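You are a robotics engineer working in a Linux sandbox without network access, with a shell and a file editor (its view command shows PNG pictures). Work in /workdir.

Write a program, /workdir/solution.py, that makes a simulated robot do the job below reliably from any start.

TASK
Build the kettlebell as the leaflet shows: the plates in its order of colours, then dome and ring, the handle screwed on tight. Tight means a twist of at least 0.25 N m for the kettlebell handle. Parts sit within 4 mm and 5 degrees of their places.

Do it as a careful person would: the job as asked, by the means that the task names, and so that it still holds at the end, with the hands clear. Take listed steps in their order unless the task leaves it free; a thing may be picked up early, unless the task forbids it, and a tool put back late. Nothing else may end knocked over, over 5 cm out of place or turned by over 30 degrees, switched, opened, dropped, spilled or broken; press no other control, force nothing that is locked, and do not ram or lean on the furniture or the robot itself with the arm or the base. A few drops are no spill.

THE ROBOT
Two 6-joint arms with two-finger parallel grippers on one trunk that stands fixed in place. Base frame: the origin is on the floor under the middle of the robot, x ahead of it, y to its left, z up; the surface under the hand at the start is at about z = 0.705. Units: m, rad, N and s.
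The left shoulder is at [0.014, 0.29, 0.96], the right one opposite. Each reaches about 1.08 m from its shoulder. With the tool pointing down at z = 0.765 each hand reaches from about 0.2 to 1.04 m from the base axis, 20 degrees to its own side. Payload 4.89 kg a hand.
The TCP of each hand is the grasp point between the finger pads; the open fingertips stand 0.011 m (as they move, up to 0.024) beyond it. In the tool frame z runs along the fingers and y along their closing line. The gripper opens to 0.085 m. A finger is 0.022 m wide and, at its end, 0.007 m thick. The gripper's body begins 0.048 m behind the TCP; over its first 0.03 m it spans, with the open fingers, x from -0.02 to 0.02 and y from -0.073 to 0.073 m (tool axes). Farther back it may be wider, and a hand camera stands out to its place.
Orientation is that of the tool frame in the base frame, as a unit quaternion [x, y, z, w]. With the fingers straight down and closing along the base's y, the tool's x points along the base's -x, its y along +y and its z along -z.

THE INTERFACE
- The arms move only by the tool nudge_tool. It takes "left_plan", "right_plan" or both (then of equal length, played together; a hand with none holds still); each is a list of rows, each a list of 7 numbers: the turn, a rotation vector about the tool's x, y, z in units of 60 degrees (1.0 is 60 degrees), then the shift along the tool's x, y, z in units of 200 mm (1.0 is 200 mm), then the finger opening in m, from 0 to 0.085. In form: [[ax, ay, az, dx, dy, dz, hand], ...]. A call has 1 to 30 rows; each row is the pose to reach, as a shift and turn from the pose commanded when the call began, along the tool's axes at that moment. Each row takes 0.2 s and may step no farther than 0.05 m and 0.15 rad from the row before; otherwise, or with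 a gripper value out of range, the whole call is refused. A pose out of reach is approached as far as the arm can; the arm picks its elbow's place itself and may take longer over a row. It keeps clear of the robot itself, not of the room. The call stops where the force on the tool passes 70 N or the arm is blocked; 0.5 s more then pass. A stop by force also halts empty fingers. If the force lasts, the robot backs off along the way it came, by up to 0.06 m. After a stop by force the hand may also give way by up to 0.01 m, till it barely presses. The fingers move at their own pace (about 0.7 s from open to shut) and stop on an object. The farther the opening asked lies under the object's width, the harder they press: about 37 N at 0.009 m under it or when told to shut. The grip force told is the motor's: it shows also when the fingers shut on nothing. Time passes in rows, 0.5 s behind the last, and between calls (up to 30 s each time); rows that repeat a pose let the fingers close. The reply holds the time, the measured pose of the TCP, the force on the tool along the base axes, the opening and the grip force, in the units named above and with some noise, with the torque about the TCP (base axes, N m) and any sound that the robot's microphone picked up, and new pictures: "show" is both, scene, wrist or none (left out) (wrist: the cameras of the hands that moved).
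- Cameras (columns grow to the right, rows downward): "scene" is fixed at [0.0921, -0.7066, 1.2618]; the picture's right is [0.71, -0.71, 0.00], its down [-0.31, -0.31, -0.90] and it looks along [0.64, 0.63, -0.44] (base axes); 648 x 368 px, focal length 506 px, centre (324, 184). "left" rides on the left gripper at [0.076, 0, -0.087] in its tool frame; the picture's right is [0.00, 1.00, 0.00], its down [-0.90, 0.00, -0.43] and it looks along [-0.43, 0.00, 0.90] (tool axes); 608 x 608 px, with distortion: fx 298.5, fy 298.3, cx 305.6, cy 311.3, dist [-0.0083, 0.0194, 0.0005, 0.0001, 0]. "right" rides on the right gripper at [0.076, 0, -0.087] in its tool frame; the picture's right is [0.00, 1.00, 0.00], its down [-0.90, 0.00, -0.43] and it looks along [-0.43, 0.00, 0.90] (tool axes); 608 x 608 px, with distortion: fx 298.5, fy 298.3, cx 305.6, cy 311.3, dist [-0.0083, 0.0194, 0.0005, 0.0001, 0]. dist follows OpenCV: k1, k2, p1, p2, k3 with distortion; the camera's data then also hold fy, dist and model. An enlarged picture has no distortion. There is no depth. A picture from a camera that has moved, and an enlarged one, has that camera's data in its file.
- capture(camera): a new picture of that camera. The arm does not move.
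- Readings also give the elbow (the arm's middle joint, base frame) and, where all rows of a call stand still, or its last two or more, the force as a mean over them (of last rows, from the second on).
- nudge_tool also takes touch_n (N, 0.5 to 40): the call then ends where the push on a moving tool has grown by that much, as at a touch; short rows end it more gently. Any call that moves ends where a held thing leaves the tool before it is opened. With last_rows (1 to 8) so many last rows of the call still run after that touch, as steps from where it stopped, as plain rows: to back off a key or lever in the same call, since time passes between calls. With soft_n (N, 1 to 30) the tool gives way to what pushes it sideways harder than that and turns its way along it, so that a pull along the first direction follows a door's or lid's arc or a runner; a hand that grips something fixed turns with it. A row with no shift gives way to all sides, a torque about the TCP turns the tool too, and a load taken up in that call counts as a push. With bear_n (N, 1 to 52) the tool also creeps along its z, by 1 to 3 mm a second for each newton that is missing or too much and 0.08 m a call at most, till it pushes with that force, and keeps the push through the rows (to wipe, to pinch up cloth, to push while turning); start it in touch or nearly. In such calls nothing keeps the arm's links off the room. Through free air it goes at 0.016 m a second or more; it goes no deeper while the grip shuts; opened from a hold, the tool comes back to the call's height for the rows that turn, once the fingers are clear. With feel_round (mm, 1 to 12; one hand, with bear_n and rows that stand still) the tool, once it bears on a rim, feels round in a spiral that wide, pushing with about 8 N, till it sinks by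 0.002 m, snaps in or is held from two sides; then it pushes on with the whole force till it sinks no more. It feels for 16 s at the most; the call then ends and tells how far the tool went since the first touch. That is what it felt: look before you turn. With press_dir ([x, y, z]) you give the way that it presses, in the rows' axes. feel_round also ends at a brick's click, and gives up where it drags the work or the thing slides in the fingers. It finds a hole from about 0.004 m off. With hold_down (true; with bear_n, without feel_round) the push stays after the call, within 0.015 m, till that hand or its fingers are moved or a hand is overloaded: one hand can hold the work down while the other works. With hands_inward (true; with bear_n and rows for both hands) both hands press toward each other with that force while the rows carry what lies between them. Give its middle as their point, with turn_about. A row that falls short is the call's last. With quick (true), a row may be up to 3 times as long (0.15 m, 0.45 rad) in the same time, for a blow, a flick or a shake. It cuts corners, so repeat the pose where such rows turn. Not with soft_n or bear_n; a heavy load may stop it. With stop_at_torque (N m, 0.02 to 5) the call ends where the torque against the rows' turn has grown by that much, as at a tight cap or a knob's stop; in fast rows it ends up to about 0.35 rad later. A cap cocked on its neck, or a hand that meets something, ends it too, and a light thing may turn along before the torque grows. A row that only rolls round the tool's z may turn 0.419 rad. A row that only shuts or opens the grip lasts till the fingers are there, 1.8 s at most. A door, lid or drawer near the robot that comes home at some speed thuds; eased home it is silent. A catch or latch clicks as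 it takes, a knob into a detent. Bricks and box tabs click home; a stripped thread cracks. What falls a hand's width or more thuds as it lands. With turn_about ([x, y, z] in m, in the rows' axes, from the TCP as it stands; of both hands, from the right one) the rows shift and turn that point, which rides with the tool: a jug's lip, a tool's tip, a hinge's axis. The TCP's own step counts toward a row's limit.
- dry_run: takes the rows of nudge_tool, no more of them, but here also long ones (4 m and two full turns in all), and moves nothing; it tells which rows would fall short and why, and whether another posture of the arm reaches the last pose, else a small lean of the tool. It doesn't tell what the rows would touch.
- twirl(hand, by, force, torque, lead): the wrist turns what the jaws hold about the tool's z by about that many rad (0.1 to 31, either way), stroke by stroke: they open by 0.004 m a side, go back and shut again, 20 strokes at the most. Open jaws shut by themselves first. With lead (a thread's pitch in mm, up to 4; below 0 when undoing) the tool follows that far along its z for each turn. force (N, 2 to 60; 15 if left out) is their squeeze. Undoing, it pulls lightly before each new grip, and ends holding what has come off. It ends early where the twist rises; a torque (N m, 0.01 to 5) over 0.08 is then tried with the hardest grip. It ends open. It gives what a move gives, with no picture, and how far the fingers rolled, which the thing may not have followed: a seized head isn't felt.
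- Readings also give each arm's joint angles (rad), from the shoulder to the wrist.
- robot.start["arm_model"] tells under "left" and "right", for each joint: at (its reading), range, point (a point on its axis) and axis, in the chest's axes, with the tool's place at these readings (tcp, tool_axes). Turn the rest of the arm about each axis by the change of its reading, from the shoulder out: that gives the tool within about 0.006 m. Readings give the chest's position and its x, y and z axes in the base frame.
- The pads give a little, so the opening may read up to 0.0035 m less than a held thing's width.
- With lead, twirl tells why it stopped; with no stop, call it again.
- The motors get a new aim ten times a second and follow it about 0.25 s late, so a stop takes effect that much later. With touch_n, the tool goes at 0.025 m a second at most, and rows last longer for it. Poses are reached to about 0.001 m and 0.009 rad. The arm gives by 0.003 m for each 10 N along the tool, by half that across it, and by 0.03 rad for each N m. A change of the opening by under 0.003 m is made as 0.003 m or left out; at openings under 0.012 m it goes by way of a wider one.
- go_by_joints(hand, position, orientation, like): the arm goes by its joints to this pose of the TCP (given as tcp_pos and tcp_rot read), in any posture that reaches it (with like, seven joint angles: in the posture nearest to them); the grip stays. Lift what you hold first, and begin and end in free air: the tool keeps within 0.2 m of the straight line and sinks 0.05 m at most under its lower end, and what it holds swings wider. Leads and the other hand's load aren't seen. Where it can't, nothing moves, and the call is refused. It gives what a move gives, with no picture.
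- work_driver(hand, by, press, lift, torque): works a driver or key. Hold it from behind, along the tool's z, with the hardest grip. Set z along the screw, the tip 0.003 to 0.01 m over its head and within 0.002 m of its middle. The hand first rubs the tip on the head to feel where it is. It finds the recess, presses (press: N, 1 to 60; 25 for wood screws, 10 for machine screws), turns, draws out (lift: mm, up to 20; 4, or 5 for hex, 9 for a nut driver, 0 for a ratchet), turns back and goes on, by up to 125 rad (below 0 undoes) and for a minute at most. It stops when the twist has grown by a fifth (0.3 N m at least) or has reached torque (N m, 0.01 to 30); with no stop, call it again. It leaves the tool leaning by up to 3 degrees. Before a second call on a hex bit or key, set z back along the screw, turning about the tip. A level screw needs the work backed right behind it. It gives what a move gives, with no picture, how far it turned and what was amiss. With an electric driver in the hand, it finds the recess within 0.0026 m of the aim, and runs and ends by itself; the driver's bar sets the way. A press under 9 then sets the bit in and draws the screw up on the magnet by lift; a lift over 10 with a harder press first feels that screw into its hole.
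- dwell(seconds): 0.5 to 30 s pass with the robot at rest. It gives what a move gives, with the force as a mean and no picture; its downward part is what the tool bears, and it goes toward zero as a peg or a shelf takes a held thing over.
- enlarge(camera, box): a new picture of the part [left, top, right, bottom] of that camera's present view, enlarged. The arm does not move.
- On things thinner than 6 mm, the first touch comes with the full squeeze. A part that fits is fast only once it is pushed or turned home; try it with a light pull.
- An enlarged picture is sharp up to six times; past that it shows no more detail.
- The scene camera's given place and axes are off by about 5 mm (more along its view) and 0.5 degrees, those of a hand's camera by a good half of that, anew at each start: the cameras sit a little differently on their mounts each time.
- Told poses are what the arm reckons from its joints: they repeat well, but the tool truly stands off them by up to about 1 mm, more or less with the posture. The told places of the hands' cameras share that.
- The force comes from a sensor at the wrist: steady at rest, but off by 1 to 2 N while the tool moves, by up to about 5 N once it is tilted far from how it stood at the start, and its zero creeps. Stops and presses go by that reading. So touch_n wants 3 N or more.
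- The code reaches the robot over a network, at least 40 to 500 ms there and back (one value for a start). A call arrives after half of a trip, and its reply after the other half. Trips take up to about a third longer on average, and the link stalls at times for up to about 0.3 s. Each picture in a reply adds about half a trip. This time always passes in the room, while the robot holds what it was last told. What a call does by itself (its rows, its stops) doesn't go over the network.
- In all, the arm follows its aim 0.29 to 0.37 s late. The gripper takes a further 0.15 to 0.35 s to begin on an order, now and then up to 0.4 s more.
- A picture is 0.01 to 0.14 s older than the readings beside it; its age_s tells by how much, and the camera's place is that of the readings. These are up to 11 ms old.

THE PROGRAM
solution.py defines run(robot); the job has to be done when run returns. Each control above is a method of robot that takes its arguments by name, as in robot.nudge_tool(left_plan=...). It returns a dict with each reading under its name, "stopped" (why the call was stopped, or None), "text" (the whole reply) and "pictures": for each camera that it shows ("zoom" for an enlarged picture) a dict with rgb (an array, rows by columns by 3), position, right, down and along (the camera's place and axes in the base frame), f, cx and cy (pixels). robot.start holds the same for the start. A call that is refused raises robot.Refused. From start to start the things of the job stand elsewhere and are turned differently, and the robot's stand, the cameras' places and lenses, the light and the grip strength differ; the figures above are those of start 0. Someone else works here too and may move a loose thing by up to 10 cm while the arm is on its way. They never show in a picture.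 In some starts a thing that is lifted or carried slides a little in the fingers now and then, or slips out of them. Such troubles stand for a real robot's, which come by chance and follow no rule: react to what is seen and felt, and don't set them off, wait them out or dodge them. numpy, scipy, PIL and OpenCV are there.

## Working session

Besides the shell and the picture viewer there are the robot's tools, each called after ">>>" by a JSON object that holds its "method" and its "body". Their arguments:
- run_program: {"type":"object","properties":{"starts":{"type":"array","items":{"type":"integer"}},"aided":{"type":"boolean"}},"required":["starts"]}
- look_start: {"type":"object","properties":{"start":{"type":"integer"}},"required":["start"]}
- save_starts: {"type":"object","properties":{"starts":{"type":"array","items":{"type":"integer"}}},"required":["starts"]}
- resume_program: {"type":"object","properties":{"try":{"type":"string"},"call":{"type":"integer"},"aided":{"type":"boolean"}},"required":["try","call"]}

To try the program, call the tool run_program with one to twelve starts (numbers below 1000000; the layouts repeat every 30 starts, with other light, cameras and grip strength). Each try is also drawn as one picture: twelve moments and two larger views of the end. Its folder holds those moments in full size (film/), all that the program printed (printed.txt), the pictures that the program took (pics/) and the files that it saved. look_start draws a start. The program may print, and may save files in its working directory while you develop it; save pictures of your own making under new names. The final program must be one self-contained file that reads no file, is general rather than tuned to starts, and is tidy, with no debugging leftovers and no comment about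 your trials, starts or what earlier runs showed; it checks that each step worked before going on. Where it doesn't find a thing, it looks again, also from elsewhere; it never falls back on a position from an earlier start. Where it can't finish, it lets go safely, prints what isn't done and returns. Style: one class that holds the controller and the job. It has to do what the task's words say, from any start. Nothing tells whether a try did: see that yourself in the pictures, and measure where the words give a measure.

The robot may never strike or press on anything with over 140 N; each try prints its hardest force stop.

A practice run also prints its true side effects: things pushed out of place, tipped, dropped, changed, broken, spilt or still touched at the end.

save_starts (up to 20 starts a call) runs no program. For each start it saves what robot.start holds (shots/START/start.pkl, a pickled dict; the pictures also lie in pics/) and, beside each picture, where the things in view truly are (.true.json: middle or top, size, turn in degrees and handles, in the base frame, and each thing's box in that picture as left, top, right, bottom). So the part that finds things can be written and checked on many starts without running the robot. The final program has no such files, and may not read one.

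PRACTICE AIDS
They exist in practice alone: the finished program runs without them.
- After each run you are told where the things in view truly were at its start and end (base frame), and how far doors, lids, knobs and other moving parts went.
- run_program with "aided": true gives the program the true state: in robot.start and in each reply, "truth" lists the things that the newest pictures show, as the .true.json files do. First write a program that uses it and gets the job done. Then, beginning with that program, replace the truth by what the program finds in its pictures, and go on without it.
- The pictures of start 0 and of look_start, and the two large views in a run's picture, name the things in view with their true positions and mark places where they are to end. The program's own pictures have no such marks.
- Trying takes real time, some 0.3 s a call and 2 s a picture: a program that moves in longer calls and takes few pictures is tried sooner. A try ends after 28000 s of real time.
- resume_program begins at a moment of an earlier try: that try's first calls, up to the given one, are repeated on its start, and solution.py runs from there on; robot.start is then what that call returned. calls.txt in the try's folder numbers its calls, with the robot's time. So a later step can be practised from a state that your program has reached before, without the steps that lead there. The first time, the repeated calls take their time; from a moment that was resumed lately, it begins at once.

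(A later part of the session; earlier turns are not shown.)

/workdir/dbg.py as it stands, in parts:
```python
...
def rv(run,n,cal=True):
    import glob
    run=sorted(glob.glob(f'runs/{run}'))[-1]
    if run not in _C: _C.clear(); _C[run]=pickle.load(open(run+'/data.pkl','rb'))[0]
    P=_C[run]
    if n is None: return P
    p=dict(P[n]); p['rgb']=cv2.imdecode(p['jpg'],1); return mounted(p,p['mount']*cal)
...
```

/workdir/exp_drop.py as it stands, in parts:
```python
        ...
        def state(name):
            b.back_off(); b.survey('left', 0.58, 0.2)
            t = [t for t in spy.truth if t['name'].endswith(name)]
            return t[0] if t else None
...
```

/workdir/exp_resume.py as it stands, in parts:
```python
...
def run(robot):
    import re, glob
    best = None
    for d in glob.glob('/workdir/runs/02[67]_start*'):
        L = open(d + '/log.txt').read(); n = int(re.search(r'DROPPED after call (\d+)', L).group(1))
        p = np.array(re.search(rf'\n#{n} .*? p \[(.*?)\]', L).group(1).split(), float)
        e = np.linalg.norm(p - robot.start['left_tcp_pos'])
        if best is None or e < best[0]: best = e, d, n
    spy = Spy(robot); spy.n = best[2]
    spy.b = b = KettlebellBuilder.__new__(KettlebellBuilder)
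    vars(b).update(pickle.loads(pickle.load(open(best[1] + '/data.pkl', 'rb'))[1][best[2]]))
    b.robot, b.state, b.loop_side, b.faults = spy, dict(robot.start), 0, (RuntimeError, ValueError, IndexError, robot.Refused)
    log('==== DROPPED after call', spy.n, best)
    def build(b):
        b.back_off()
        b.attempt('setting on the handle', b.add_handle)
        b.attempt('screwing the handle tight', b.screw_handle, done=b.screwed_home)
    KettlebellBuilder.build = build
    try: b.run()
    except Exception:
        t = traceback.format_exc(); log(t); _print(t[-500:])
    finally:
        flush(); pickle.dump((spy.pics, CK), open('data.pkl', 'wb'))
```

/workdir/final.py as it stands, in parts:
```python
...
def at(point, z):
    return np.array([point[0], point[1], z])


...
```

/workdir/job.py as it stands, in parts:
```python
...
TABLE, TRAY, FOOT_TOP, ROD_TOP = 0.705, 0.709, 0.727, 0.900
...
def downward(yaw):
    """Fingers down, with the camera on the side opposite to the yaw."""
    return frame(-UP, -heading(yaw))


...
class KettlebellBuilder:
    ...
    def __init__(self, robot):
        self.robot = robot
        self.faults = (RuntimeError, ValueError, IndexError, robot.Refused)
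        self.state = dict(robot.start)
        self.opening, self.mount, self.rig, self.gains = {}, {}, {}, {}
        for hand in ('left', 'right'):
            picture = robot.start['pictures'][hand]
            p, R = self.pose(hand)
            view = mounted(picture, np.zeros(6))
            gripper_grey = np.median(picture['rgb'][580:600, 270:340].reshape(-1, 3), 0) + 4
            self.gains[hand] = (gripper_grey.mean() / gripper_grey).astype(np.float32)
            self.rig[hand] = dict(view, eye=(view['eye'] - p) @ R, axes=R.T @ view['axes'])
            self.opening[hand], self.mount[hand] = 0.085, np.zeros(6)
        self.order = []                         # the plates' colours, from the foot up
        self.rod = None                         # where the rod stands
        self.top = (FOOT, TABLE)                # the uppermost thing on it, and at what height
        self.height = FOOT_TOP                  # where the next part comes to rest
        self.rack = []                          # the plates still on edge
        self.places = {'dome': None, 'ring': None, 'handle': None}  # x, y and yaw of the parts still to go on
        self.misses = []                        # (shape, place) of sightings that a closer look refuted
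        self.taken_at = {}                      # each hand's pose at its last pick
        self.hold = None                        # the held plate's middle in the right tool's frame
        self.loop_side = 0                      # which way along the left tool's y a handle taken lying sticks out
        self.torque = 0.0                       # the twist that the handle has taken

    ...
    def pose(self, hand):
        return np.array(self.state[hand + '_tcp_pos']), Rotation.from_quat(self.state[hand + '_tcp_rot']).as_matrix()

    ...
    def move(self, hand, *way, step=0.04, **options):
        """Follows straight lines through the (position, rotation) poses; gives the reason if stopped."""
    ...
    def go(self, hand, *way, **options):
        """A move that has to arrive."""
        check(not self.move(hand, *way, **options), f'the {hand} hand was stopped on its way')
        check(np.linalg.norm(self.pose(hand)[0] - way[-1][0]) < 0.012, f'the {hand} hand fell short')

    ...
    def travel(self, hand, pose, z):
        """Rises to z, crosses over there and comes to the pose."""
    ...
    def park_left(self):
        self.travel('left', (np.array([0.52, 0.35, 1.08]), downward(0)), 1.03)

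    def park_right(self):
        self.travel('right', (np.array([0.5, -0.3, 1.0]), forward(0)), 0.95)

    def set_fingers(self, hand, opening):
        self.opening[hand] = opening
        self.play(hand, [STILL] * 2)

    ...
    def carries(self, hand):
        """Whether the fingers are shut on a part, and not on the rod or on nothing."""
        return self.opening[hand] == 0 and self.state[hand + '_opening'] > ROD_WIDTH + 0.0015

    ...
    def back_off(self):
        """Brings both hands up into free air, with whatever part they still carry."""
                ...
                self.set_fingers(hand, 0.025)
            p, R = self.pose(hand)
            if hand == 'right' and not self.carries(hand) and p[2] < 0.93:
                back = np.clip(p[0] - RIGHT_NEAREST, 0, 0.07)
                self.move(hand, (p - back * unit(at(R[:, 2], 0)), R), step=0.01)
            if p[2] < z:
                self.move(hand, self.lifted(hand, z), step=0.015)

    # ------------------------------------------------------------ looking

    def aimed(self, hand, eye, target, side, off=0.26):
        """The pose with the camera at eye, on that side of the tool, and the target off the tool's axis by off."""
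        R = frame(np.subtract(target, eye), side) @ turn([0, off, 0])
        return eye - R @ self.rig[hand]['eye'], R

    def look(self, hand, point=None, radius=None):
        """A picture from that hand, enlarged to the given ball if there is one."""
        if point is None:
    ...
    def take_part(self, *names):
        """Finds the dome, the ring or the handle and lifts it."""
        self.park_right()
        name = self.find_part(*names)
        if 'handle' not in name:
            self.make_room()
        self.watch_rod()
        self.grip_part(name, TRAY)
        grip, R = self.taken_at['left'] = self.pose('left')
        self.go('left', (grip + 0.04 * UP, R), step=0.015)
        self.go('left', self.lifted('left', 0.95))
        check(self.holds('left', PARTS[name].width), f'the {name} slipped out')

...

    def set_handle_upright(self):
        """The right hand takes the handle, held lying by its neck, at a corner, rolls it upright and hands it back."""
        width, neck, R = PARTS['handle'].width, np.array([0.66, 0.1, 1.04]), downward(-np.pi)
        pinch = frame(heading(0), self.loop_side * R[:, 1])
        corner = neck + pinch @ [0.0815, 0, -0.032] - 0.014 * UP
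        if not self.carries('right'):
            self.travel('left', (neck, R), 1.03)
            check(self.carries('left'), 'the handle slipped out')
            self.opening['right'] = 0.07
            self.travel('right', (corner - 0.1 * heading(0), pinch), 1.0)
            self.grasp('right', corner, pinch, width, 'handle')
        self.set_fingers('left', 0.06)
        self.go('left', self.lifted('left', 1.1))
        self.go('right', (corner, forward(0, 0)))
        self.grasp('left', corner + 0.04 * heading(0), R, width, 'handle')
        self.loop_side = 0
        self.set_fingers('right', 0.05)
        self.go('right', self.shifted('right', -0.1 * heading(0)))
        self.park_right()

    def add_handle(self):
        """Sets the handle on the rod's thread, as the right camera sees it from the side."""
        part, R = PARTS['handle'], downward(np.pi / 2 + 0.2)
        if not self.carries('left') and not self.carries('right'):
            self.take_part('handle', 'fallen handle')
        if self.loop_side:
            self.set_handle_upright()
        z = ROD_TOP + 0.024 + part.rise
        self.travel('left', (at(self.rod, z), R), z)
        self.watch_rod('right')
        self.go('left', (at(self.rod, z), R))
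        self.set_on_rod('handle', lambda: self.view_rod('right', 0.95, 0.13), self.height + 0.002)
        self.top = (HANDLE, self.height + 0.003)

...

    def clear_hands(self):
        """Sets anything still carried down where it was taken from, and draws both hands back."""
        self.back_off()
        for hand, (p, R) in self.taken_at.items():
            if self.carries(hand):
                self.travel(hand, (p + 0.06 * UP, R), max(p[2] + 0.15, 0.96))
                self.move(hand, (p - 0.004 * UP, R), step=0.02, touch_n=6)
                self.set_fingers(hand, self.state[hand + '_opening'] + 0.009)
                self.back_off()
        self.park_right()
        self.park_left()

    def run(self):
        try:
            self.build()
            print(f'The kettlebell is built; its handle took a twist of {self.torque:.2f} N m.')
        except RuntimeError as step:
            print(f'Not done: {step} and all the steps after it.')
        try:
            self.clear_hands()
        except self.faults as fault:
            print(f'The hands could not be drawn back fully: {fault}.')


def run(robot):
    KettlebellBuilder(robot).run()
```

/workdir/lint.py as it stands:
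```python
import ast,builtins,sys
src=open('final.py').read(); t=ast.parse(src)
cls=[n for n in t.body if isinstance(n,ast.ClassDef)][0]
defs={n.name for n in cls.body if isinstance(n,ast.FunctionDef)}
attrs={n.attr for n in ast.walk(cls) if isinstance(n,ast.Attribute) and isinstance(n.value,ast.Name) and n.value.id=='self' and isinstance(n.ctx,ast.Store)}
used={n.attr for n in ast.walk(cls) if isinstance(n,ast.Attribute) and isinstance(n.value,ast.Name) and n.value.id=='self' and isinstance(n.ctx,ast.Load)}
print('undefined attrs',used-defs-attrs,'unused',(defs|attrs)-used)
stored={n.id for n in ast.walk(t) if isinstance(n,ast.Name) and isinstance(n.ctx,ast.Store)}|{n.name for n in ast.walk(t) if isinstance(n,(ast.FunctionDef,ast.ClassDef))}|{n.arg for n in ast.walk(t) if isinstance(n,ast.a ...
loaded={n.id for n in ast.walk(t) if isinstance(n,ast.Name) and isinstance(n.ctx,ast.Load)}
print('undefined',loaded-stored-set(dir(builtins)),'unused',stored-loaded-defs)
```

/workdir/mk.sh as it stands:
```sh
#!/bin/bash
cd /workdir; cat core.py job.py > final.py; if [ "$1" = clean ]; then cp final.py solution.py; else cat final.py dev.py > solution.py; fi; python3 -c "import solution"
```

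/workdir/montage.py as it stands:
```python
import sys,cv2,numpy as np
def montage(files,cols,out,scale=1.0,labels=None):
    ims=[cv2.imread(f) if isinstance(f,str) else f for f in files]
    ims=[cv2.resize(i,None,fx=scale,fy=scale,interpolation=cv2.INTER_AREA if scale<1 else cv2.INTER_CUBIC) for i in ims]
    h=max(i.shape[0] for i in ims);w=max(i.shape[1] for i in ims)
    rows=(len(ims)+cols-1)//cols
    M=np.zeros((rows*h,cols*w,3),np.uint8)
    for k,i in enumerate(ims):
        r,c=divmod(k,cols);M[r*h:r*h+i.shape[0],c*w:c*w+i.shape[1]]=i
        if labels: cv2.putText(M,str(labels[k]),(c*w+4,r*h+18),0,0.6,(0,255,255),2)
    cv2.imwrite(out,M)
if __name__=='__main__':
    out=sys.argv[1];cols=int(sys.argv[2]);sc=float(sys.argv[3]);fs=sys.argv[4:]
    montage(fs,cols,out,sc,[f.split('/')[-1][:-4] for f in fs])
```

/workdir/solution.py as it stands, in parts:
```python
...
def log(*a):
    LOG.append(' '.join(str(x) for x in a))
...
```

```bash
cd /workdir; for r in 037_start14 038_start9; do grep -v "fit spot\|search\|fit locate\|survey\|top_seen\|tip_seen\|find_stack\|fit fitted" runs/$r/log.txt | cut -c1-200 | sed -n '20,62p'; echo; done; grep "fit fitted" runs/037_start14/log.txt | sort -t= -k2 -n | tail -3
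```

```text
#263 [637] l set_handle_upright<add_handle p [0.66 0.1  1.1 ] F [-0.5  0.3 -0.1] M [-0.06 -0.06 -0.01] op 0.0604 q6 -2.855 
#264 [642] r set_handle_upright<add_handle p [0.6283 0.1813 1.0269] F [ 0.5  3.3 -3.5] M [-0.08 -0.22 -0.44] op 0.0241 q6 -0.009 
#265 [648] l grasp<set_handle_upright<add_handle p [0.6686 0.1818 1.026 ] F [-0.2  0.   0.5] M [ 0.   -0.01  0.02] op 0.0601 q6 -2.969 
#266 [650] l set_fingers<grasp<set_handle_upright<add_handle p [0.6687 0.1814 1.0261] F [ 0.  -2.4  0.9] M [-0.06  0.13  0.1 ] op 0.0238 q6 -2.967 
#267 [652] r set_fingers<set_handle_upright<add_handle p [0.6279 0.1807 1.0278] F [ 0.3  3.1 -3.7] M [-0.05 -0.4  -0.41] op 0.0495 q6 -0.009 
#268 [654] r set_handle_upright<add_handle p [0.5277 0.1811 1.0271] F [ 0.9  3.  -3.6] M [-0.04 -0.4  -0.39] op 0.0495 q6 -0.009 
#269 [658] r travel<park_right<set_handle_upright<add_handle p [ 0.4996 -0.3     0.9989] F [ 0.7  3.1 -3.5] M [-0.13 -0.39 -0.4 ] op 0.0495 q6 -0.012 
#270 [665] l travel<add_handle p [0.7    0.0002 1.0289] F [-0.8  0.7 -4.9] M [-0.13 -0.04  0.  ] op 0.0238 q6 1.011 
#271 [668] l travel<add_handle p [ 0.7099 -0.056   1.0294] F [-0.1  0.3 -4.9] M [-0.09  0.01  0.  ] op 0.0238 q6 2.227 
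#272 [670] r travel<view_rod<watch_rod<add_handle p [ 0.5244 -0.0933  0.9873] F [ 0.7  2.4 -2.6] M [-0.06 -0.25 -0.28] op 0.0495 q6 0.063 
#273 enlarge right view_rod<watch_rod<add_handle TRUTH handle[0.713, -0.047, 0.988] y101 t7
#274 [672] l add_handle p [ 0.7105 -0.0554  1.028 ] F [-0.9 -0.2 -4.4] M [-0.02 -0.1   0.01] op 0.0238 q6 2.243 
#275 enlarge right view_rod<set_on_rod<add_handle TRUTH handle[0.714, -0.047, 0.986] y102 t7
     fit held_place dark [-0.0069  0.0001  0.0035  0.0251] q=0.38
     fit held_place dark [-0.0005 -0.     -0.0053 -0.633 ] q=0.15
     fit held_place dark [ 0.0033 -0.     -0.0057 -0.4186] q=0.14
     fit held_place dark [ 0.006  -0.     -0.0002 -0.1837] q=0.16
     fit held_place dark [-0.0069  0.0001  0.0035  0.0251] q=0.38
     fit held_place dark [-0.0066  0.0001  0.0035  0.0288] q=0.38
     fit held_place dark [ 0.0064 -0.     -0.0114  0.531 ] q=0.26
     fit held_place dark [-0.0014 -0.      0.0089  0.5395] q=0.24
     fit held_place dark [ 0.0008  0.     -0.0086 -0.6033] q=0.18
     fit held_place dark [ 0.0005 -0.     -0.0079 -0.4563] q=0.16
     fit held_place dark [-0.0079  0.     -0.0111 -0.2708] q=0.19
     fit held_place dark [-0.005   0.     -0.0165 -0.0413] q=0.18
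     fit held_place dark [-0.0029  0.     -0.0139  0.0775] q=0.20
     fit held_place dark [ 0.0063  0.     -0.0121  0.5281] q=0.26
     fit held_place dark [ 0.0074  0.     -0.0148  0.588 ] q=0.24
     fit held_place dark [-0.0163 -0.      0.0079 -0.6734] q=0.23
     fit held_place dark [-0.012   0.      0.0086 -0.3398] q=0.17
     fit held_place dark [-0.0072  0.0001  0.0036  0.021 ] q=0.41
     fit held_place dark [-0.0068  0.0001  0.0035  0.0256] q=0.40
     fit held_place dark [ 0.0013  0.     -0.0012  0.2942] q=0.22
     fit held_place dark [-0.0058 -0.     -0.0045  0.504 ] q=0.19
     fit held_place dark [-0.0141 -0.      0.0016  0.5798] q=0.19
     fit held_place dark [-0.0144 -0.     -0.0156 -0.5966] q=0.20
     fit held_place dark [-0.0228  0.     -0.0138 -0.447 ] q=0.25
     fit held_place dark [-0.0162 -0.     -0.0116 -0.3617] q=0.25
     fit held_place dark [-0.0121  0.     -0.0149 -0.1096] q=0.16
     fit held_place dark [-0.0095 -0.     -0.0134  0.2874] q=0.23
     fit held_place dark [-0.014   0.     -0.0152  0.3664] q=0.20
     fit held_place dark [-0.0207 -0.     -0.0127  0.6134] q=0.23
     fit held_place dark [ 0.012   0.      0.0052 -0.6057] q=0.19

#250 [582] l set_handle_upright<add_handle p [0.6589 0.0998 1.1001] F [ 0.7 -0.6  0.1] M [ 0.1   0.11 -0.03] op 0.0608 q6 -2.845 
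#251 [587] r set_handle_upright<add_handle p [0.6278 0.1815 1.0264] F [-0.3  1.2 -3.9] M [-0.02 -0.34 -0.26] op 0.0239 q6 -0.009 
#252 [593] l grasp<set_handle_upright<add_handle p [0.6685 0.1816 1.0262] F [ 0.5 -0.2 -0.4] M [ 0.03  0.07 -0.01] op 0.0608 q6 -2.974 
#253 [595] l set_fingers<grasp<set_handle_upright<add_handle p [0.6688 0.1817 1.0259] F [ 0.7  0.8 -0.2] M [ 0.    0.11 -0.01] op 0.0237 q6 -2.974 
#254 [597] r set_fingers<set_handle_upright<add_handle p [0.6282 0.1816 1.0263] F [-0.6  1.8 -3.6] M [ 0.03 -0.41 -0.34] op 0.0507 q6 -0.023 
#255 [599] r set_handle_upright<add_handle p [0.5276 0.1817 1.0267] F [ 0.4  1.1 -4.1] M [ 0.06 -0.5  -0.24] op 0.0507 q6 -0.026 
#256 [603] r travel<park_right<set_handle_upright<add_handle p [ 0.5009 -0.2994  0.9978] F [-0.5  1.7 -3. ] M [-0.01 -0.36 -0.28] op 0.0507 q6 -0.007 
#257 [610] l travel<add_handle p [0.763  0.0532 1.0293] F [ 0.4 -0.2 -5. ] M [ 0.05  0.14 -0.01] op 0.0237 q6 0.913 
#258 [612] l travel<add_handle p [0.7919 0.0138 1.0289] F [-0.2 -0.9 -4.9] M [ 0.08 -0.04 -0.03] op 0.0237 q6 2.11 
#259 [615] r travel<view_rod<watch_rod<add_handle p [ 0.6054 -0.0234  0.9873] F [-0.9  0.4 -2.9] M [ 0.11 -0.36 -0.13] op 0.0507 q6 0.072 
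#260 enlarge right view_rod<watch_rod<add_handle TRUTH handle[0.794, 0.026, 0.987] y101 t6
#261 [617] l add_handle p [0.7921 0.0151 1.0274] F [ 0.8 -0.4 -4.5] M [ 0.02  0.11 -0.01] op 0.0237 q6 2.119 
#262 enlarge right view_rod<set_on_rod<add_handle TRUTH handle[0.795, 0.027, 0.986] y102 t6
     fit held_place dark [-0.007   0.      0.0011  0.0327] q=0.42
     fit held_place dark [-0.0079 -0.     -0.0082 -0.7336] q=0.20
     fit held_place dark [-0.0039 -0.      0.0029 -0.4351] q=0.20
     fit held_place dark [ 0.0031  0.     -0.0027 -0.1682] q=0.17
     fit held_place dark [-0.007   0.      0.0011  0.0327] q=0.42
     fit held_place dark [-0.0068  0.      0.001   0.0365] q=0.41
     fit held_place dark [-0.0015 -0.      0.0086  0.2809] q=0.30
     fit held_place dark [-0.0024 -0.      0.0044  0.5977] q=0.29
     fit held_place dark [-0.0002 -0.     -0.011  -0.585 ] q=0.17
     fit held_place dark [-0.001  -0.     -0.0109 -0.4804] q=0.14
     fit held_place dark [-0.004   0.     -0.0109 -0.2088] q=0.20
     fit held_place dark [-0.005   0.     -0.0067  0.0593] q=0.31
     fit held_place dark [-0.0015  0.     -0.003   0.1825] q=0.27
     fit held_place dark [ 0.0035  0.     -0.01    0.367 ] q=0.29
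     fit held_place dark [ 0.0065  0.     -0.0162  0.5349] q=0.30
     fit held_place dark [-0.0184 -0.      0.0063 -0.6012] q=0.24
     fit held_place dark [-0.0182 -0.      0.0067 -0.4989] q=0.23
     fit held_place dark [-0.0072  0.      0.0012  0.0296] q=0.40
     fit held_place dark [-0.0071  0.      0.0012  0.0308] q=0.42
     fit held_place dark [-0.007   0.      0.0011  0.0336] q=0.42
     fit held_place dark [-0.0058 -0.      0.0065  0.4964] q=0.32
     fit held_place dark [-0.0023  0.      0.0044  0.6736] q=0.28
     fit held_place dark [-0.0114 -0.     -0.0098 -0.6541] q=0.17
     fit held_place dark [-0.0185 -0.     -0.0137 -0.3659] q=0.28
     fit held_place dark [-0.0157 -0.     -0.0072 -0.1989] q=0.29
     fit held_place dark [-0.0071  0.     -0.0075  0.0317] q=0.26
     fit held_place dark [ 0.0033  0.     -0.0097  0.3587] q=0.30
     fit held_place dark [-0.0093  0.     -0.0122  0.4499] q=0.23
     fit held_place dark [-0.0226  0.     -0.0161  0.611 ] q=0.31
     fit held_place dark [ 0.0177  0.      0.0076 -0.5407] q=0.21
```

```bash
cd /workdir && python3 - <<'E'
s=open('job.py').read()
def rep(a,b):
    global s
    assert s.count(a)==1,(a,s.count(a)); s=s.replace(a,b)
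rep("""        grip, R = self.taken_at['left'] = self.pose('left')
""","""        grip, R = self.pose('left')
        if not self.loop_side:
            self.taken_at['left'] = grip, R
""")
rep("""            self.set_handle_upright()
""","""            self.turn_handle_upright()
            self.set_down('left')
            self.take_part('handle')
""")
rep("def set_handle_upright(self)","def turn_handle_upright(self)")
a=s.index("    def clear_hands(self):"); b=s.index("    def run(self):")
s=s[:a]+'''    def clear_hands(self):
        """Sets down anything still carried, and draws both hands back."""
        self.back_off()
        for hand in self.taken_at:
            if self.carries(hand):
                self.set_down(hand)
        self.park_right()
        self.park_left()

'''+s[b:]
rep("""    # ------------------------------------------------------------ looking
""",'''    def set_down(self, hand):
        """Lowers what the hand carries till it touches, where that hand last took a standing part, and lets go."""
        p, R = self.taken_at[hand]
        self.travel(hand, (at(p, 0.87), R), 0.96)
        self.move(hand, (at(p, TABLE + 0.02), R), step=0.02, touch_n=6)
        self.set_fingers(hand, self.state[hand + '_opening'] + 0.009)
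        self.back_off()

    # ------------------------------------------------------------ looking
''')
rep("# each hand's pose at its last pick","# each hand's pose at its last pick of a standing part")
open('job.py','w').write(s)
E
./mk.sh && python3 lint.py; awk 'length>120' final.py; cat exp_resume.py >> solution.py
```

```text
undefined attrs set() unused {'__init__', 'run'}
undefined set() unused {'_'}
```

>>> {"method": "resume_program", "body": {"try": "026_start14", "call": 236, "aided": true}}

```text
start 14: the program ran to its end; ended at 1955 s after 275 calls; force stops 0; side effects: none; picture: runs/039_start14/film.png
truly, at the start (base frame, m): kettlebell foot middle [0.712, -0.055, 0.802], turned -88.0 degrees; weight plate middle [0.702, -0.208, 0.778], turned -90.0 degrees; weight plate middle [0.702, -0.247, 0.764], turned -90.0 degrees; weight plate middle [0.702, -0.286, 0.781], turned -90.0 degrees; weight plate middle [0.702, -0.325, 0.772], turned -90.0 degrees; weight plate middle [0.702, -0.364, 0.764], turned -90.0 degrees; weight plate middle [0.702, -0.403, 0.778], turned -90.0 degrees; weight plate middle [0.702, -0.442, 0.772], turned -90.0 degrees; kettlebell dome middle [0.709, 0.295, 0.724], turned -99.0 degrees; lock ring middle [0.658, 0.156, 0.715], turned -99.0 degrees; kettlebell handle middle [0.756, 0.172, 0.767], turned -99.0 degrees; plate tray middle [0.702, -0.325, 0.725], turned -90.0 degrees; coffee mill crank middle [0.84, -0.737, 0.903], turned to 0.0 degrees (shut 0.0, open 360.0); handle tray middle [0.723, 0.217, 0.716], turned -99.0 degrees; coffee mill middle [0.84, -0.67, 0.788], turned -90.0 degrees; coffee mill drawer middle [0.818, -0.67, 0.737], slid to 0.0 (shut 0.0, open 0.075)
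truly, at the end (base frame, m): kettlebell foot middle [0.712, -0.055, 0.802], turned -88.0 degrees; weight plate middle [0.712, -0.055, 0.799], turned -88.0 degrees; weight plate middle [0.711, -0.055, 0.831], turned -78.0 degrees; weight plate middle [0.712, -0.055, 0.783], turned -101.0 degrees; weight plate middle [0.713, -0.055, 0.815], turned -78.0 degrees; weight plate middle [0.711, -0.055, 0.735], turned -76.0 degrees; weight plate middle [0.712, -0.056, 0.767], turned -87.0 degrees; weight plate middle [0.711, -0.056, 0.751], turned -80.0 degrees; kettlebell dome middle [0.712, -0.055, 0.854], turned 11.0 degrees; lock ring middle [0.712, -0.054, 0.875], turned -3.0 degrees; kettlebell handle middle [0.805, 0.111, 0.73], turned 11.0 degrees; plate tray middle [0.702, -0.325, 0.725], turned -90.0 degrees; handle tray middle [0.72, 0.222, 0.716], turned -99.0 degrees
truly, parts that move: coffee mill crank turns from 0 (shut) to 360 (open) degrees: 0 at the start, 0 to 0 on the way, 0 at the end; coffee mill drawer slides from 0 (shut) to 75 (open) mm: 0 at the start, 0 to 0 on the way, 0 at the end
Trouble with setting on the handle: the handle was not found.
Trouble with setting on the handle: the handle was not found.
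Trouble with setting on the handle: the handle was not found.
Trouble with setting on the handle: the handle was not found.
Trouble with setting on the handle: the handle was not found.
Trouble with setting on the handle: the handle was not found.
Not done: setting on the handle and all the steps after it.
```

>>> {"method": "resume_program", "body": {"try": "027_start9", "call": 223, "aided": true}}

```text
start 9: the program ran to its end; ended at 1552 s after 172 calls; force stops 0; side effects: none; picture: runs/040_start9/film.png
truly, at the start (base frame, m): kettlebell foot middle [0.794, 0.017, 0.802], turned -97.0 degrees; weight plate middle [0.802, -0.158, 0.778], turned -90.0 degrees; weight plate middle [0.802, -0.197, 0.764], turned -90.0 degrees; weight plate middle [0.802, -0.236, 0.781], turned -90.0 degrees; weight plate middle [0.802, -0.275, 0.772], turned -90.0 degrees; weight plate middle [0.802, -0.314, 0.764], turned -90.0 degrees; weight plate middle [0.802, -0.353, 0.778], turned -90.0 degrees; weight plate middle [0.802, -0.392, 0.772], turned -90.0 degrees; kettlebell dome middle [0.8, 0.405, 0.724], turned -100.0 degrees; lock ring middle [0.746, 0.267, 0.715], turned -100.0 degrees; kettlebell handle middle [0.845, 0.28, 0.767], turned -100.0 degrees; plate tray middle [0.802, -0.275, 0.725], turned -90.0 degrees; handle tray middle [0.812, 0.326, 0.716], turned -100.0 degrees
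truly, at the end (base frame, m): kettlebell foot middle [0.794, 0.017, 0.802], turned -97.0 degrees; weight plate middle [0.795, 0.017, 0.799], turned -87.0 degrees; weight plate middle [0.793, 0.018, 0.831], turned -85.0 degrees; weight plate middle [0.794, 0.017, 0.783], turned -83.0 degrees; weight plate middle [0.793, 0.017, 0.815], turned -82.0 degrees; weight plate middle [0.794, 0.017, 0.735], turned -86.0 degrees; weight plate middle [0.794, 0.017, 0.767], turned -90.0 degrees; weight plate middle [0.794, 0.018, 0.751], turned -84.0 degrees; kettlebell dome middle [0.794, 0.017, 0.854], turned 10.0 degrees; lock ring middle [0.794, 0.018, 0.875], turned -30.0 degrees; kettlebell handle middle [0.81, 0.223, 0.729], turned -77.0 degrees; plate tray middle [0.802, -0.275, 0.725], turned -90.0 degrees
Trouble with setting on the handle: the handle was not found.
Trouble with setting on the handle: the handle was not found.
Trouble with setting on the handle: the handle was not found.
Trouble with setting on the handle: the handle was not found.
Trouble with setting on the handle: the fallen handle is not where it was seen.
Trouble with setting on the handle: the fallen handle is not where it was seen.
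Not done: setting on the handle and all the steps after it.
```

```bash
cd /workdir; for r in 039_start14 040_start9; do grep -v "fit spot\|search\|fit locate\|survey<\|top_seen\|tip_seen\|find_stack\|fit fitted" runs/$r/log.txt | cut -c1-230 | sed -n '20,48p'; grep -o "#[0-9]* .*TRUTH.*handle\[[^]]*\] y[-0-9]* t[0-9]*" runs/$r/log.txt | cut -c1-200; echo; done
```

```text
#263 [636] l turn_handle_upright<add_handle p [0.6599 0.0997 1.1001] F [ 0.2  0.3 -0.1] M [-0.03  0.03 -0.03] op 0.0601 q6 -2.848 
#264 [640] r turn_handle_upright<add_handle p [0.6279 0.1816 1.0269] F [ 0.8  2.4 -3.8] M [-0.07 -0.27 -0.32] op 0.0241 q6 0.003 
#265 [647] l grasp<turn_handle_upright<add_handle p [0.6688 0.182  1.0261] F [-0.2  0.8  0.7] M [-0.13 -0.02  0.01] op 0.0601 q6 -2.974 
#266 [649] l set_fingers<grasp<turn_handle_upright<add_handle p [0.6682 0.1816 1.0262] F [-0.2 -1.6  0.1] M [-0.14 -0.11  0.05] op 0.0238 q6 -2.972 
#267 [651] r set_fingers<turn_handle_upright<add_handle p [0.6277 0.1813 1.0268] F [ 0.8  3.1 -2.9] M [-0.04 -0.31 -0.43] op 0.0495 q6 -0.009 
#268 [653] r turn_handle_upright<add_handle p [0.5276 0.1816 1.0269] F [ 1.7  2.9 -3.6] M [-0.04 -0.4  -0.37] op 0.0495 q6 -0.009 
#269 [657] r travel<park_right<turn_handle_upright<add_handle p [ 0.4977 -0.2992  0.9982] F [ 0.5  3.2 -2.6] M [-0.14 -0.27 -0.42] op 0.0495 q6 -0.002 
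#270 [662] l travel<set_down<add_handle p [0.7549 0.1715 0.8712] F [-0.9  0.4  0.3] M [-0.02 -0.15  0.  ] op 0.0238 q6 -1.56 
#271 [665] l set_down<add_handle p [0.755  0.1706 0.8271] F [0.5 0.2 0.6] M [-0.13 -0.26  0.  ] op 0.0238 q6 -1.56 >> stopped in row 4 (left hand): the force on the tool changed by as much as was asked; the commanded pose now lies
#272 [667] l set_fingers<set_down<add_handle p [0.7543 0.1719 0.825 ] F [-0.2 -0.3  0.4] M [ 0.02 -0.03  0.01] op 0.0327 q6 -1.562 
#273 [671] l back_off<set_down<add_handle p [0.7554 0.1724 1.0303] F [-0.5  0.  -0.3] M [-0.02 -0.06  0.  ] op 0.0327 q6 -1.562 
#274 [673] r travel<park_right<take_part<add_handle p [ 0.4997 -0.3002  1.0004] F [ 0.2  3.4 -3.6] M [-0.14 -0.41 -0.45] op 0.0495 q6 -0.007 
  !! Trouble with setting on the handle: the handle was not found.
==== add_handle() after call 282; rod [ 0.7113 -0.0551  0.    ] mounts [-0.6 -0.7  3.5 -3.5 -0.5 -0.9] [ 2.7  0.2  4.   0.2  1.7 -0.3]
#283 [742] r travel<park_right<take_part<add_handle p [ 0.4998 -0.3     0.9993] F [ 0.2  3.1 -2.8] M [-0.13 -0.31 -0.4 ] op 0.0495 q6 -0.014 
#294 [835] l travel<view_rod<watch_rod<take_part<add_handle p [0.7098 0.0057 1.0321] F [-1.2  0.5  0.7] M [-0.09 -0.16  0.01] op 0.0327 q6 1.916 
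#295 enlarge left view_rod<watch_rod<take_part<add_handle 
#296 [840] l travel<grip_part<take_part<add_handle p [0.7866 0.1351 0.9604] F [-0.8  1.   0.4] M [-0.15 -0.11  0.  ] op 0.0561 q6 -0.009 
#297 [842] l grip_part<take_part<add_handle p [0.7853 0.1342 0.8801] F [-1.6  0.8  0.5] M [-0.13 -0.23  0.  ] op 0.0561 q6 0.002 
#298 capture left grip_part<take_part<add_handle 
     fit grip_part dark grey [ 0.7854  0.1331 -0.1756 -0.002  -0.0806  0.0009] q=0.69
#299 [849] l grasp<grip_part<take_part<add_handle p [0.7864 0.1362 0.7386] F [-1.3  0.9  0.1] M [-0.14 -0.16  0.01] op 0.0561 q6 -0.002 
#300 [851] l set_fingers<grasp<grip_part<take_part<add_handle p [0.7867 0.1364 0.7386] F [-0.4  3.   0.8] M [ 0.15 -0.24  0.03] op 0.0353 q6 0.0 
#301 [853] l take_part<add_handle p [0.7867 0.1362 0.7783] F [-1.3  0.2 -5.3] M [ 0.16 -0.23 -0.02] op 0.0353 q6 -0.003 
#302 [855] l take_part<add_handle p [0.7868 0.1366 0.9507] F [-0.7  0.6 -5.2] M [ 0.1  -0.13 -0.02] op 0.0353 q6 -0.003 
#303 [861] l travel<turn_handle_upright<add_handle p [0.6604 0.0985 1.0396] F [-0.8  0.4 -4.5] M [-0.31 -0.08 -0.01] op 0.0353 q6 -2.841 
#304 [866] r travel<turn_handle_upright<add_handle p [0.5278 0.1815 1.0243] F [-0.1  2.3 -3.4] M [-0.04 -0.38 -0.31] op 0.0709 q6 -1.583 
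#305 [870] r grasp<turn_handle_upright<add_handle p [0.6281 0.1814 1.0257] F [-0.2  3.1 -3.6] M [-0.06 -0.39 -0.41] op 0.0709 q6 -1.567 
#306 [873] r set_fingers<grasp<turn_handle_upright<add_handle p [0.6282 0.1815 1.0259] F [-0.4  3.2 -3.7] M [-0.04 -0.38 -0.45] op 0.0241 q6 -1.567 
#240 capture left survey<survey_parts<find_part<take_part<add_handle TRUTH foot[0.712, -0.055, 0.802] y-88 t0; plate0.139[0.712, -0.055, 0.799] y-88 t0; plate0.111[0.711, -0.055, 0.831] y-78 t0; plate
#276 capture left survey<survey_parts<find_part<take_part<add_handle TRUTH handle[0.78, 0.095, 0.73] y170 t92
#321 capture left survey<survey_parts<find_part<take_part<add_handle TRUTH handle[0.773, 0.107, 0.73] y2 t92
#368 capture left survey<survey_parts<find_part<take_part<add_handle TRUTH handle[0.835, 0.071, 0.725] y-180 t95
#413 capture left survey<survey_parts<find_part<take_part<add_handle TRUTH handle[0.793, 0.1, 0.73] y2 t92
#458 capture left survey<survey_parts<find_part<take_part<add_handle TRUTH handle[0.789, 0.084, 0.727] y177 t98
#503 capture left survey<survey_parts<find_part<take_part<add_handle TRUTH handle[0.805, 0.111, 0.73] y11 t92

#250 [586] l turn_handle_upright<add_handle p [0.6604 0.1001 1.1002] F [0.5 0.  0.2] M [ 0.    0.08 -0.04] op 0.0603 q6 -2.847 
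#251 [591] r turn_handle_upright<add_handle p [0.6282 0.1813 1.0265] F [-0.5  1.4 -4.5] M [ 0.01 -0.39 -0.29] op 0.0239 q6 -0.005 
#252 [597] l grasp<turn_handle_upright<add_handle p [0.6674 0.1812 1.026 ] F [ 0.7 -0.1  0.5] M [ 0.03  0.1  -0.01] op 0.0603 q6 -2.974 
#253 [599] l set_fingers<grasp<turn_handle_upright<add_handle p [0.6676 0.1815 1.0259] F [0.4 1.7 0.6] M [-0.06 -0.01  0.04] op 0.0237 q6 -2.972 
#254 [601] r set_fingers<turn_handle_upright<add_handle p [0.6285 0.1813 1.0269] F [ 0.6  1.3 -4. ] M [ 0.04 -0.49 -0.27] op 0.0507 q6 -0.005 
#255 [603] r turn_handle_upright<add_handle p [0.5274 0.1817 1.0262] F [ 0.7  0.9 -3.9] M [ 0.04 -0.46 -0.21] op 0.0507 q6 -0.005 
#256 [607] r travel<park_right<turn_handle_upright<add_handle p [ 0.5005 -0.2999  1.0006] F [-0.1  1.2 -3.4] M [ 0.   -0.4  -0.25] op 0.0507 q6 -0.01 
#257 [612] l travel<set_down<add_handle p [0.8458 0.2779 0.8723] F [ 0.4 -0.2 -0.3] M [ 0.08  0.01 -0.02] op 0.0237 q6 -1.731 
#258 [615] l set_down<add_handle p [0.845  0.2779 0.8283] F [ 1.9 -1.3  0.3] M [ 0.03 -0.09 -0.02] op 0.0237 q6 -1.733 >> stopped in row 4 (left hand): the force on the tool changed by as much as was asked; the commanded pose now 
#259 [617] l set_fingers<set_down<add_handle p [0.8443 0.2776 0.8264] F [ 1.1 -0.5  0.5] M [ 0.09  0.17 -0.01] op 0.0328 q6 -1.731 
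#260 [621] l back_off<set_down<add_handle p [0.8451 0.2787 1.0301] F [0.3 0.  0.3] M [ 0.02  0.04 -0.01] op 0.0328 q6 -1.733 
#261 [622] r travel<park_right<take_part<add_handle p [ 0.5005 -0.2999  0.9996] F [ 0.1  1.  -3.9] M [ 0.02 -0.46 -0.21] op 0.0507 q6 -0.01 
  !! Trouble with setting on the handle: the handle was not found.
==== add_handle() after call 269; rod [0.7924 0.0149 0.    ] mounts [-2.7 -1.2 -1.  -3.2 -2.3 -2.9] [ 1.2 -0.8 -0.3  1.6  1.1  0.3]
#270 [704] r travel<park_right<take_part<add_handle p [ 0.5    -0.3002  1.0003] F [-0.1  1.2 -3.9] M [ 0.02 -0.47 -0.23] op 0.0507 q6 -0.014 
#281 [804] l travel<view_rod<watch_rod<take_part<add_handle p [0.7916 0.0751 1.0324] F [ 1.2 -0.4  0.1] M [ 0.04  0.17 -0.04] op 0.0328 q6 1.796 
#282 enlarge left view_rod<watch_rod<take_part<add_handle 
#283 [812] l travel<grip_part<take_part<add_handle p [0.8647 0.2054 0.9613] F [ 0.3 -0.6 -0.2] M [ 0.09  0.04 -0.04] op 0.0559 q6 -1.969 
#284 [813] l travel<grip_part<take_part<add_handle p [0.8647 0.2053 0.9612] F [ 0.1 -0.6 -0.3] M [ 0.09  0.01 -0.04] op 0.0559 q6 -1.967 
#285 [814] l grip_part<take_part<add_handle p [0.8647 0.2046 0.8795] F [ 0.3 -0.7  0.3] M [ 0.14  0.02 -0.01] op 0.0559 q6 -1.972 
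#286 capture left grip_part<take_part<add_handle 
     fit grip_part dark grey [ 0.8633  0.2103  1.0039  0.0032  0.0883 -0.0059] q=0.76
#287 [821] l grasp<grip_part<take_part<add_handle p [0.8658 0.208  0.7443] F [ 0.1 -0.6  0.1] M [ 0.08  0.02 -0.01] op 0.0559 q6 -2.028 
#288 [824] l set_fingers<grasp<grip_part<take_part<add_handle p [0.8658 0.2082 0.7442] F [ 1.2 -0.5  0.2] M [ 0.07  0.14 -0.05] op 0.0348 q6 -2.03 
#289 [825] l take_part<add_handle p [0.865  0.2082 0.7837] F [-0.4 -0.2 -4.3] M [ 0.15  0.13 -0.03] op 0.0348 q6 -2.028 
#290 [827] l take_part<add_handle p [0.8656 0.2083 0.9502] F [ 0.1 -0.1 -4.2] M [ 0.15  0.2  -0.03] op 0.0348 q6 -2.03 
#291 [830] l travel<turn_handle_upright<add_handle p [0.661  0.0996 1.0402] F [ 0.4 -0.3 -4.8] M [ 0.27  0.09 -0.02] op 0.0348 q6 -2.854 
#292 [835] r travel<turn_handle_upright<add_handle p [0.5276 0.0188 1.026 ] F [ 0.1  1.1 -3.7] M [ 0.02 -0.45 -0.24] op 0.0707 q6 1.569 
#293 [840] r grasp<turn_handle_upright<add_handle p [0.6285 0.018  1.0254] F [-0.6  1.6 -3.7] M [ 0.04 -0.43 -0.31] op 0.0705 q6 1.567 
#227 capture left survey<survey_parts<find_part<take_part<add_handle TRUTH foot[0.794, 0.017, 0.802] y-97 t0; plate0.139[0.795, 0.017, 0.799] y-87 t0; plate0.111[0.793, 0.018, 0.831] y-85 t0; plate0.1
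#263 capture left survey<survey_parts<find_part<take_part<add_handle TRUTH handle[0.9, 0.189, 0.725] y-123 t101
#309 capture left survey<survey_parts<find_part<take_part<add_handle TRUTH handle[0.81, 0.223, 0.729] y-77 t94
```

View /workdir/runs/040_start9/film.png

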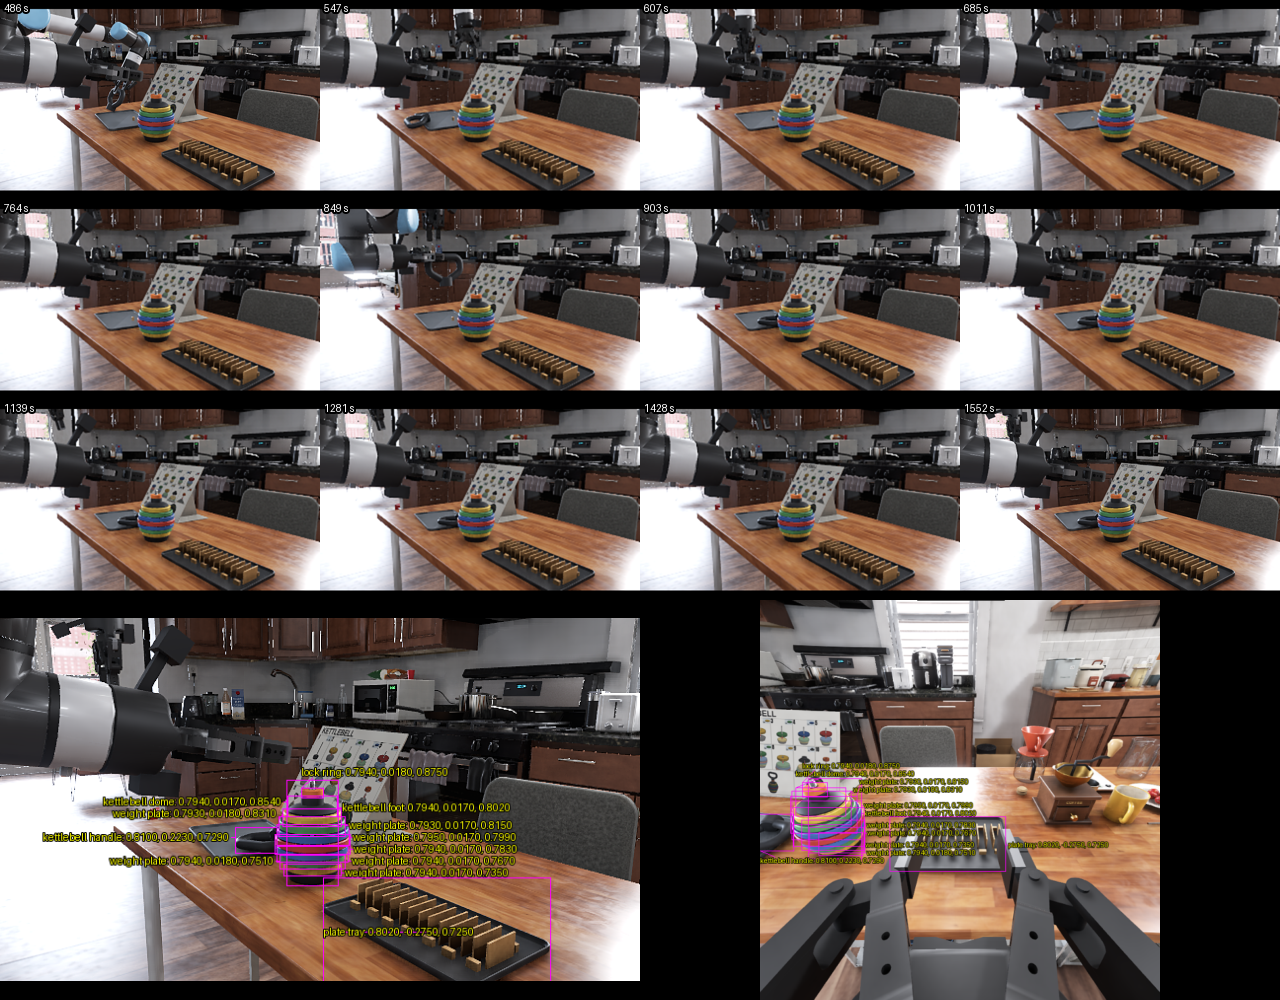

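```bash
cd /workdir && python3 - <<'E'
from dbg import *
a=rv('040_start9',227)['rgb'][...,::-1]; b=rv('040_start9',240)['rgb'][...,::-1]
cv2.imwrite('tmp/a.png',np.hstack([cv2.resize(a[100:400,150:450],(608,608)),b]))
E
```

```text
(no output)
```

View /workdir/tmp/a.png

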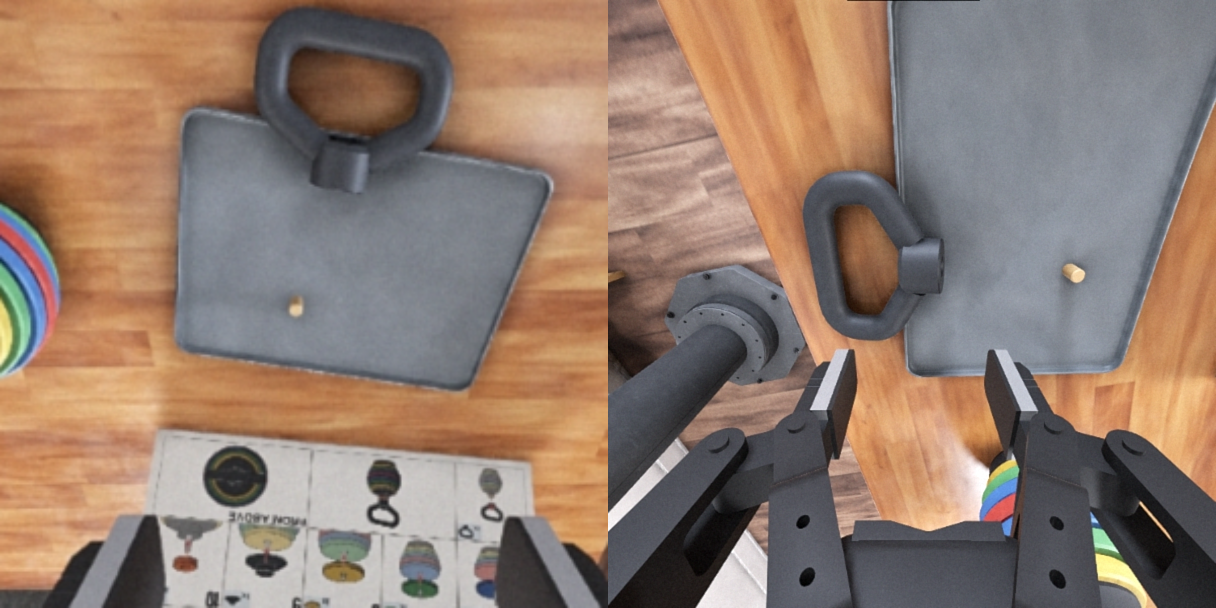

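```bash
cd /workdir && python3 - <<'E'
s=open('job.py').read()
def rep(a,b):
    global s
    assert s.count(a)==1,(a,s.count(a)); s=s.replace(a,b)
rep("""        grip, R = self.pose('left')
        if not self.loop_side:
            self.taken_at['left'] = grip, R
""","""        grip, R = self.pose('left')
        if name == 'dome':
            self.vacated['left'] = grip, R
""")
rep("        self.taken_at = {}                      # each hand's pose at its last pick of a standing part",
    "        self.vacated = {}                       # for each hand, the pose of a pick that has left a free place")
s=s.replace("taken_at","vacated")
rep("Lowers what the hand carries till it touches, where that hand last took a standing part, and lets go.","Lowers what the hand carries on a free place till it touches, and lets go.")
open('job.py','w').write(s)
e=open('exp_resume.py').read()
e=e.replace("    log('==== DROPPED","""    L = open(best[1] + '/log.txt').read()
    p = np.array(re.findall(r'l set_fingers<grasp<grip_part<take_part<add_cap p \\[(.*?)\\]', L)[0].split(), float)
    b.vacated = {'left': (p, downward(0))}
    log('==== DROPPED""")
open('exp_resume.py','w').write(e)
E
grep -c "l set_fingers<grasp<grip_part<take_part<add_cap p" runs/026_start14/log.txt runs/027_start9/log.txt; ./mk.sh && python3 lint.py; awk 'length>120' final.py; cat exp_resume.py >> solution.py
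```

```text
runs/026_start14/log.txt:4
runs/027_start9/log.txt:2
undefined attrs set() unused {'run', '__init__'}
undefined set() unused {'_'}
```

>>> {"method": "resume_program", "body": {"try": "026_start14", "call": 236, "aided": true}}

```text
start 14: the program ran to its end; ended at 894 s after 112 calls; force stops 0; side effects: none; picture: runs/041_start14/film.png
truly, at the start (base frame, m): kettlebell foot middle [0.712, -0.055, 0.802], turned -88.0 degrees; weight plate middle [0.702, -0.208, 0.778], turned -90.0 degrees; weight plate middle [0.702, -0.247, 0.764], turned -90.0 degrees; weight plate middle [0.702, -0.286, 0.781], turned -90.0 degrees; weight plate middle [0.702, -0.325, 0.772], turned -90.0 degrees; weight plate middle [0.702, -0.364, 0.764], turned -90.0 degrees; weight plate middle [0.702, -0.403, 0.778], turned -90.0 degrees; weight plate middle [0.702, -0.442, 0.772], turned -90.0 degrees; kettlebell dome middle [0.709, 0.295, 0.724], turned -99.0 degrees; lock ring middle [0.658, 0.156, 0.715], turned -99.0 degrees; kettlebell handle middle [0.756, 0.172, 0.767], turned -99.0 degrees; plate tray middle [0.702, -0.325, 0.725], turned -90.0 degrees; coffee mill crank middle [0.84, -0.737, 0.903], turned to 0.0 degrees (shut 0.0, open 360.0); handle tray middle [0.723, 0.217, 0.716], turned -99.0 degrees; coffee mill middle [0.84, -0.67, 0.788], turned -90.0 degrees; coffee mill drawer middle [0.818, -0.67, 0.737], slid to 0.0 (shut 0.0, open 0.075)
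truly, at the end (base frame, m): kettlebell foot middle [0.712, -0.055, 0.802], turned -89.0 degrees; weight plate middle [0.712, -0.055, 0.799], turned -89.0 degrees; weight plate middle [0.711, -0.055, 0.831], turned -78.0 degrees; weight plate middle [0.712, -0.055, 0.783], turned -101.0 degrees; weight plate middle [0.712, -0.055, 0.815], turned -79.0 degrees; weight plate middle [0.711, -0.055, 0.735], turned -77.0 degrees; weight plate middle [0.711, -0.056, 0.767], turned -87.0 degrees; weight plate middle [0.711, -0.056, 0.751], turned -80.0 degrees; kettlebell dome middle [0.712, -0.055, 0.854], turned 11.0 degrees; lock ring middle [0.712, -0.055, 0.875], turned -4.0 degrees; kettlebell handle middle [0.712, -0.055, 0.94], turned 80.0 degrees; plate tray middle [0.702, -0.325, 0.725], turned -90.0 degrees; handle tray middle [0.721, 0.22, 0.716], turned -99.0 degrees
truly, parts that move: coffee mill crank turns from 0 (shut) to 360 (open) degrees: 0 at the start, 0 to 0 on the way, 0 at the end; coffee mill drawer slides from 0 (shut) to 75 (open) mm: 0 at the start, 0 to 0 on the way, 0 at the end
The kettlebell is built; its handle took a twist of 0.51 N m.
```

>>> {"method": "resume_program", "body": {"try": "027_start9", "call": 223, "aided": true}}

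```text
start 9: the program ran to its end; ended at 1430 s after 134 calls; force stops 0; side effects: none; picture: runs/042_start9/film.png
truly, at the start (base frame, m): kettlebell foot middle [0.794, 0.017, 0.802], turned -97.0 degrees; weight plate middle [0.802, -0.158, 0.778], turned -90.0 degrees; weight plate middle [0.802, -0.197, 0.764], turned -90.0 degrees; weight plate middle [0.802, -0.236, 0.781], turned -90.0 degrees; weight plate middle [0.802, -0.275, 0.772], turned -90.0 degrees; weight plate middle [0.802, -0.314, 0.764], turned -90.0 degrees; weight plate middle [0.802, -0.353, 0.778], turned -90.0 degrees; weight plate middle [0.802, -0.392, 0.772], turned -90.0 degrees; kettlebell dome middle [0.8, 0.405, 0.724], turned -100.0 degrees; lock ring middle [0.746, 0.267, 0.715], turned -100.0 degrees; kettlebell handle middle [0.845, 0.28, 0.767], turned -100.0 degrees; plate tray middle [0.802, -0.275, 0.725], turned -90.0 degrees; handle tray middle [0.812, 0.326, 0.716], turned -100.0 degrees
truly, at the end (base frame, m): kettlebell foot middle [0.794, 0.017, 0.802], turned -97.0 degrees; weight plate middle [0.795, 0.017, 0.799], turned -87.0 degrees; weight plate middle [0.793, 0.018, 0.831], turned -85.0 degrees; weight plate middle [0.794, 0.017, 0.783], turned -83.0 degrees; weight plate middle [0.793, 0.017, 0.815], turned -82.0 degrees; weight plate middle [0.794, 0.017, 0.735], turned -86.0 degrees; weight plate middle [0.794, 0.017, 0.767], turned -90.0 degrees; weight plate middle [0.794, 0.018, 0.751], turned -84.0 degrees; kettlebell dome middle [0.794, 0.017, 0.854], turned 10.0 degrees; lock ring middle [0.794, 0.018, 0.875], turned -30.0 degrees; kettlebell handle middle [0.811, 0.391, 0.767], turned 0.0 degrees; plate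 tray middle [0.802, -0.275, 0.725], turned -90.0 degrees
Trouble with setting on the handle: the handle is not where it was seen.
Trouble with setting on the handle: the handle was not found.
Trouble with setting on the handle: the handle was not found.
Trouble with setting on the handle: the handle was not found.
Trouble with setting on the handle: the handle was not found.
Trouble with setting on the handle: the handle was not found.
Not done: setting on the handle and all the steps after it.
```

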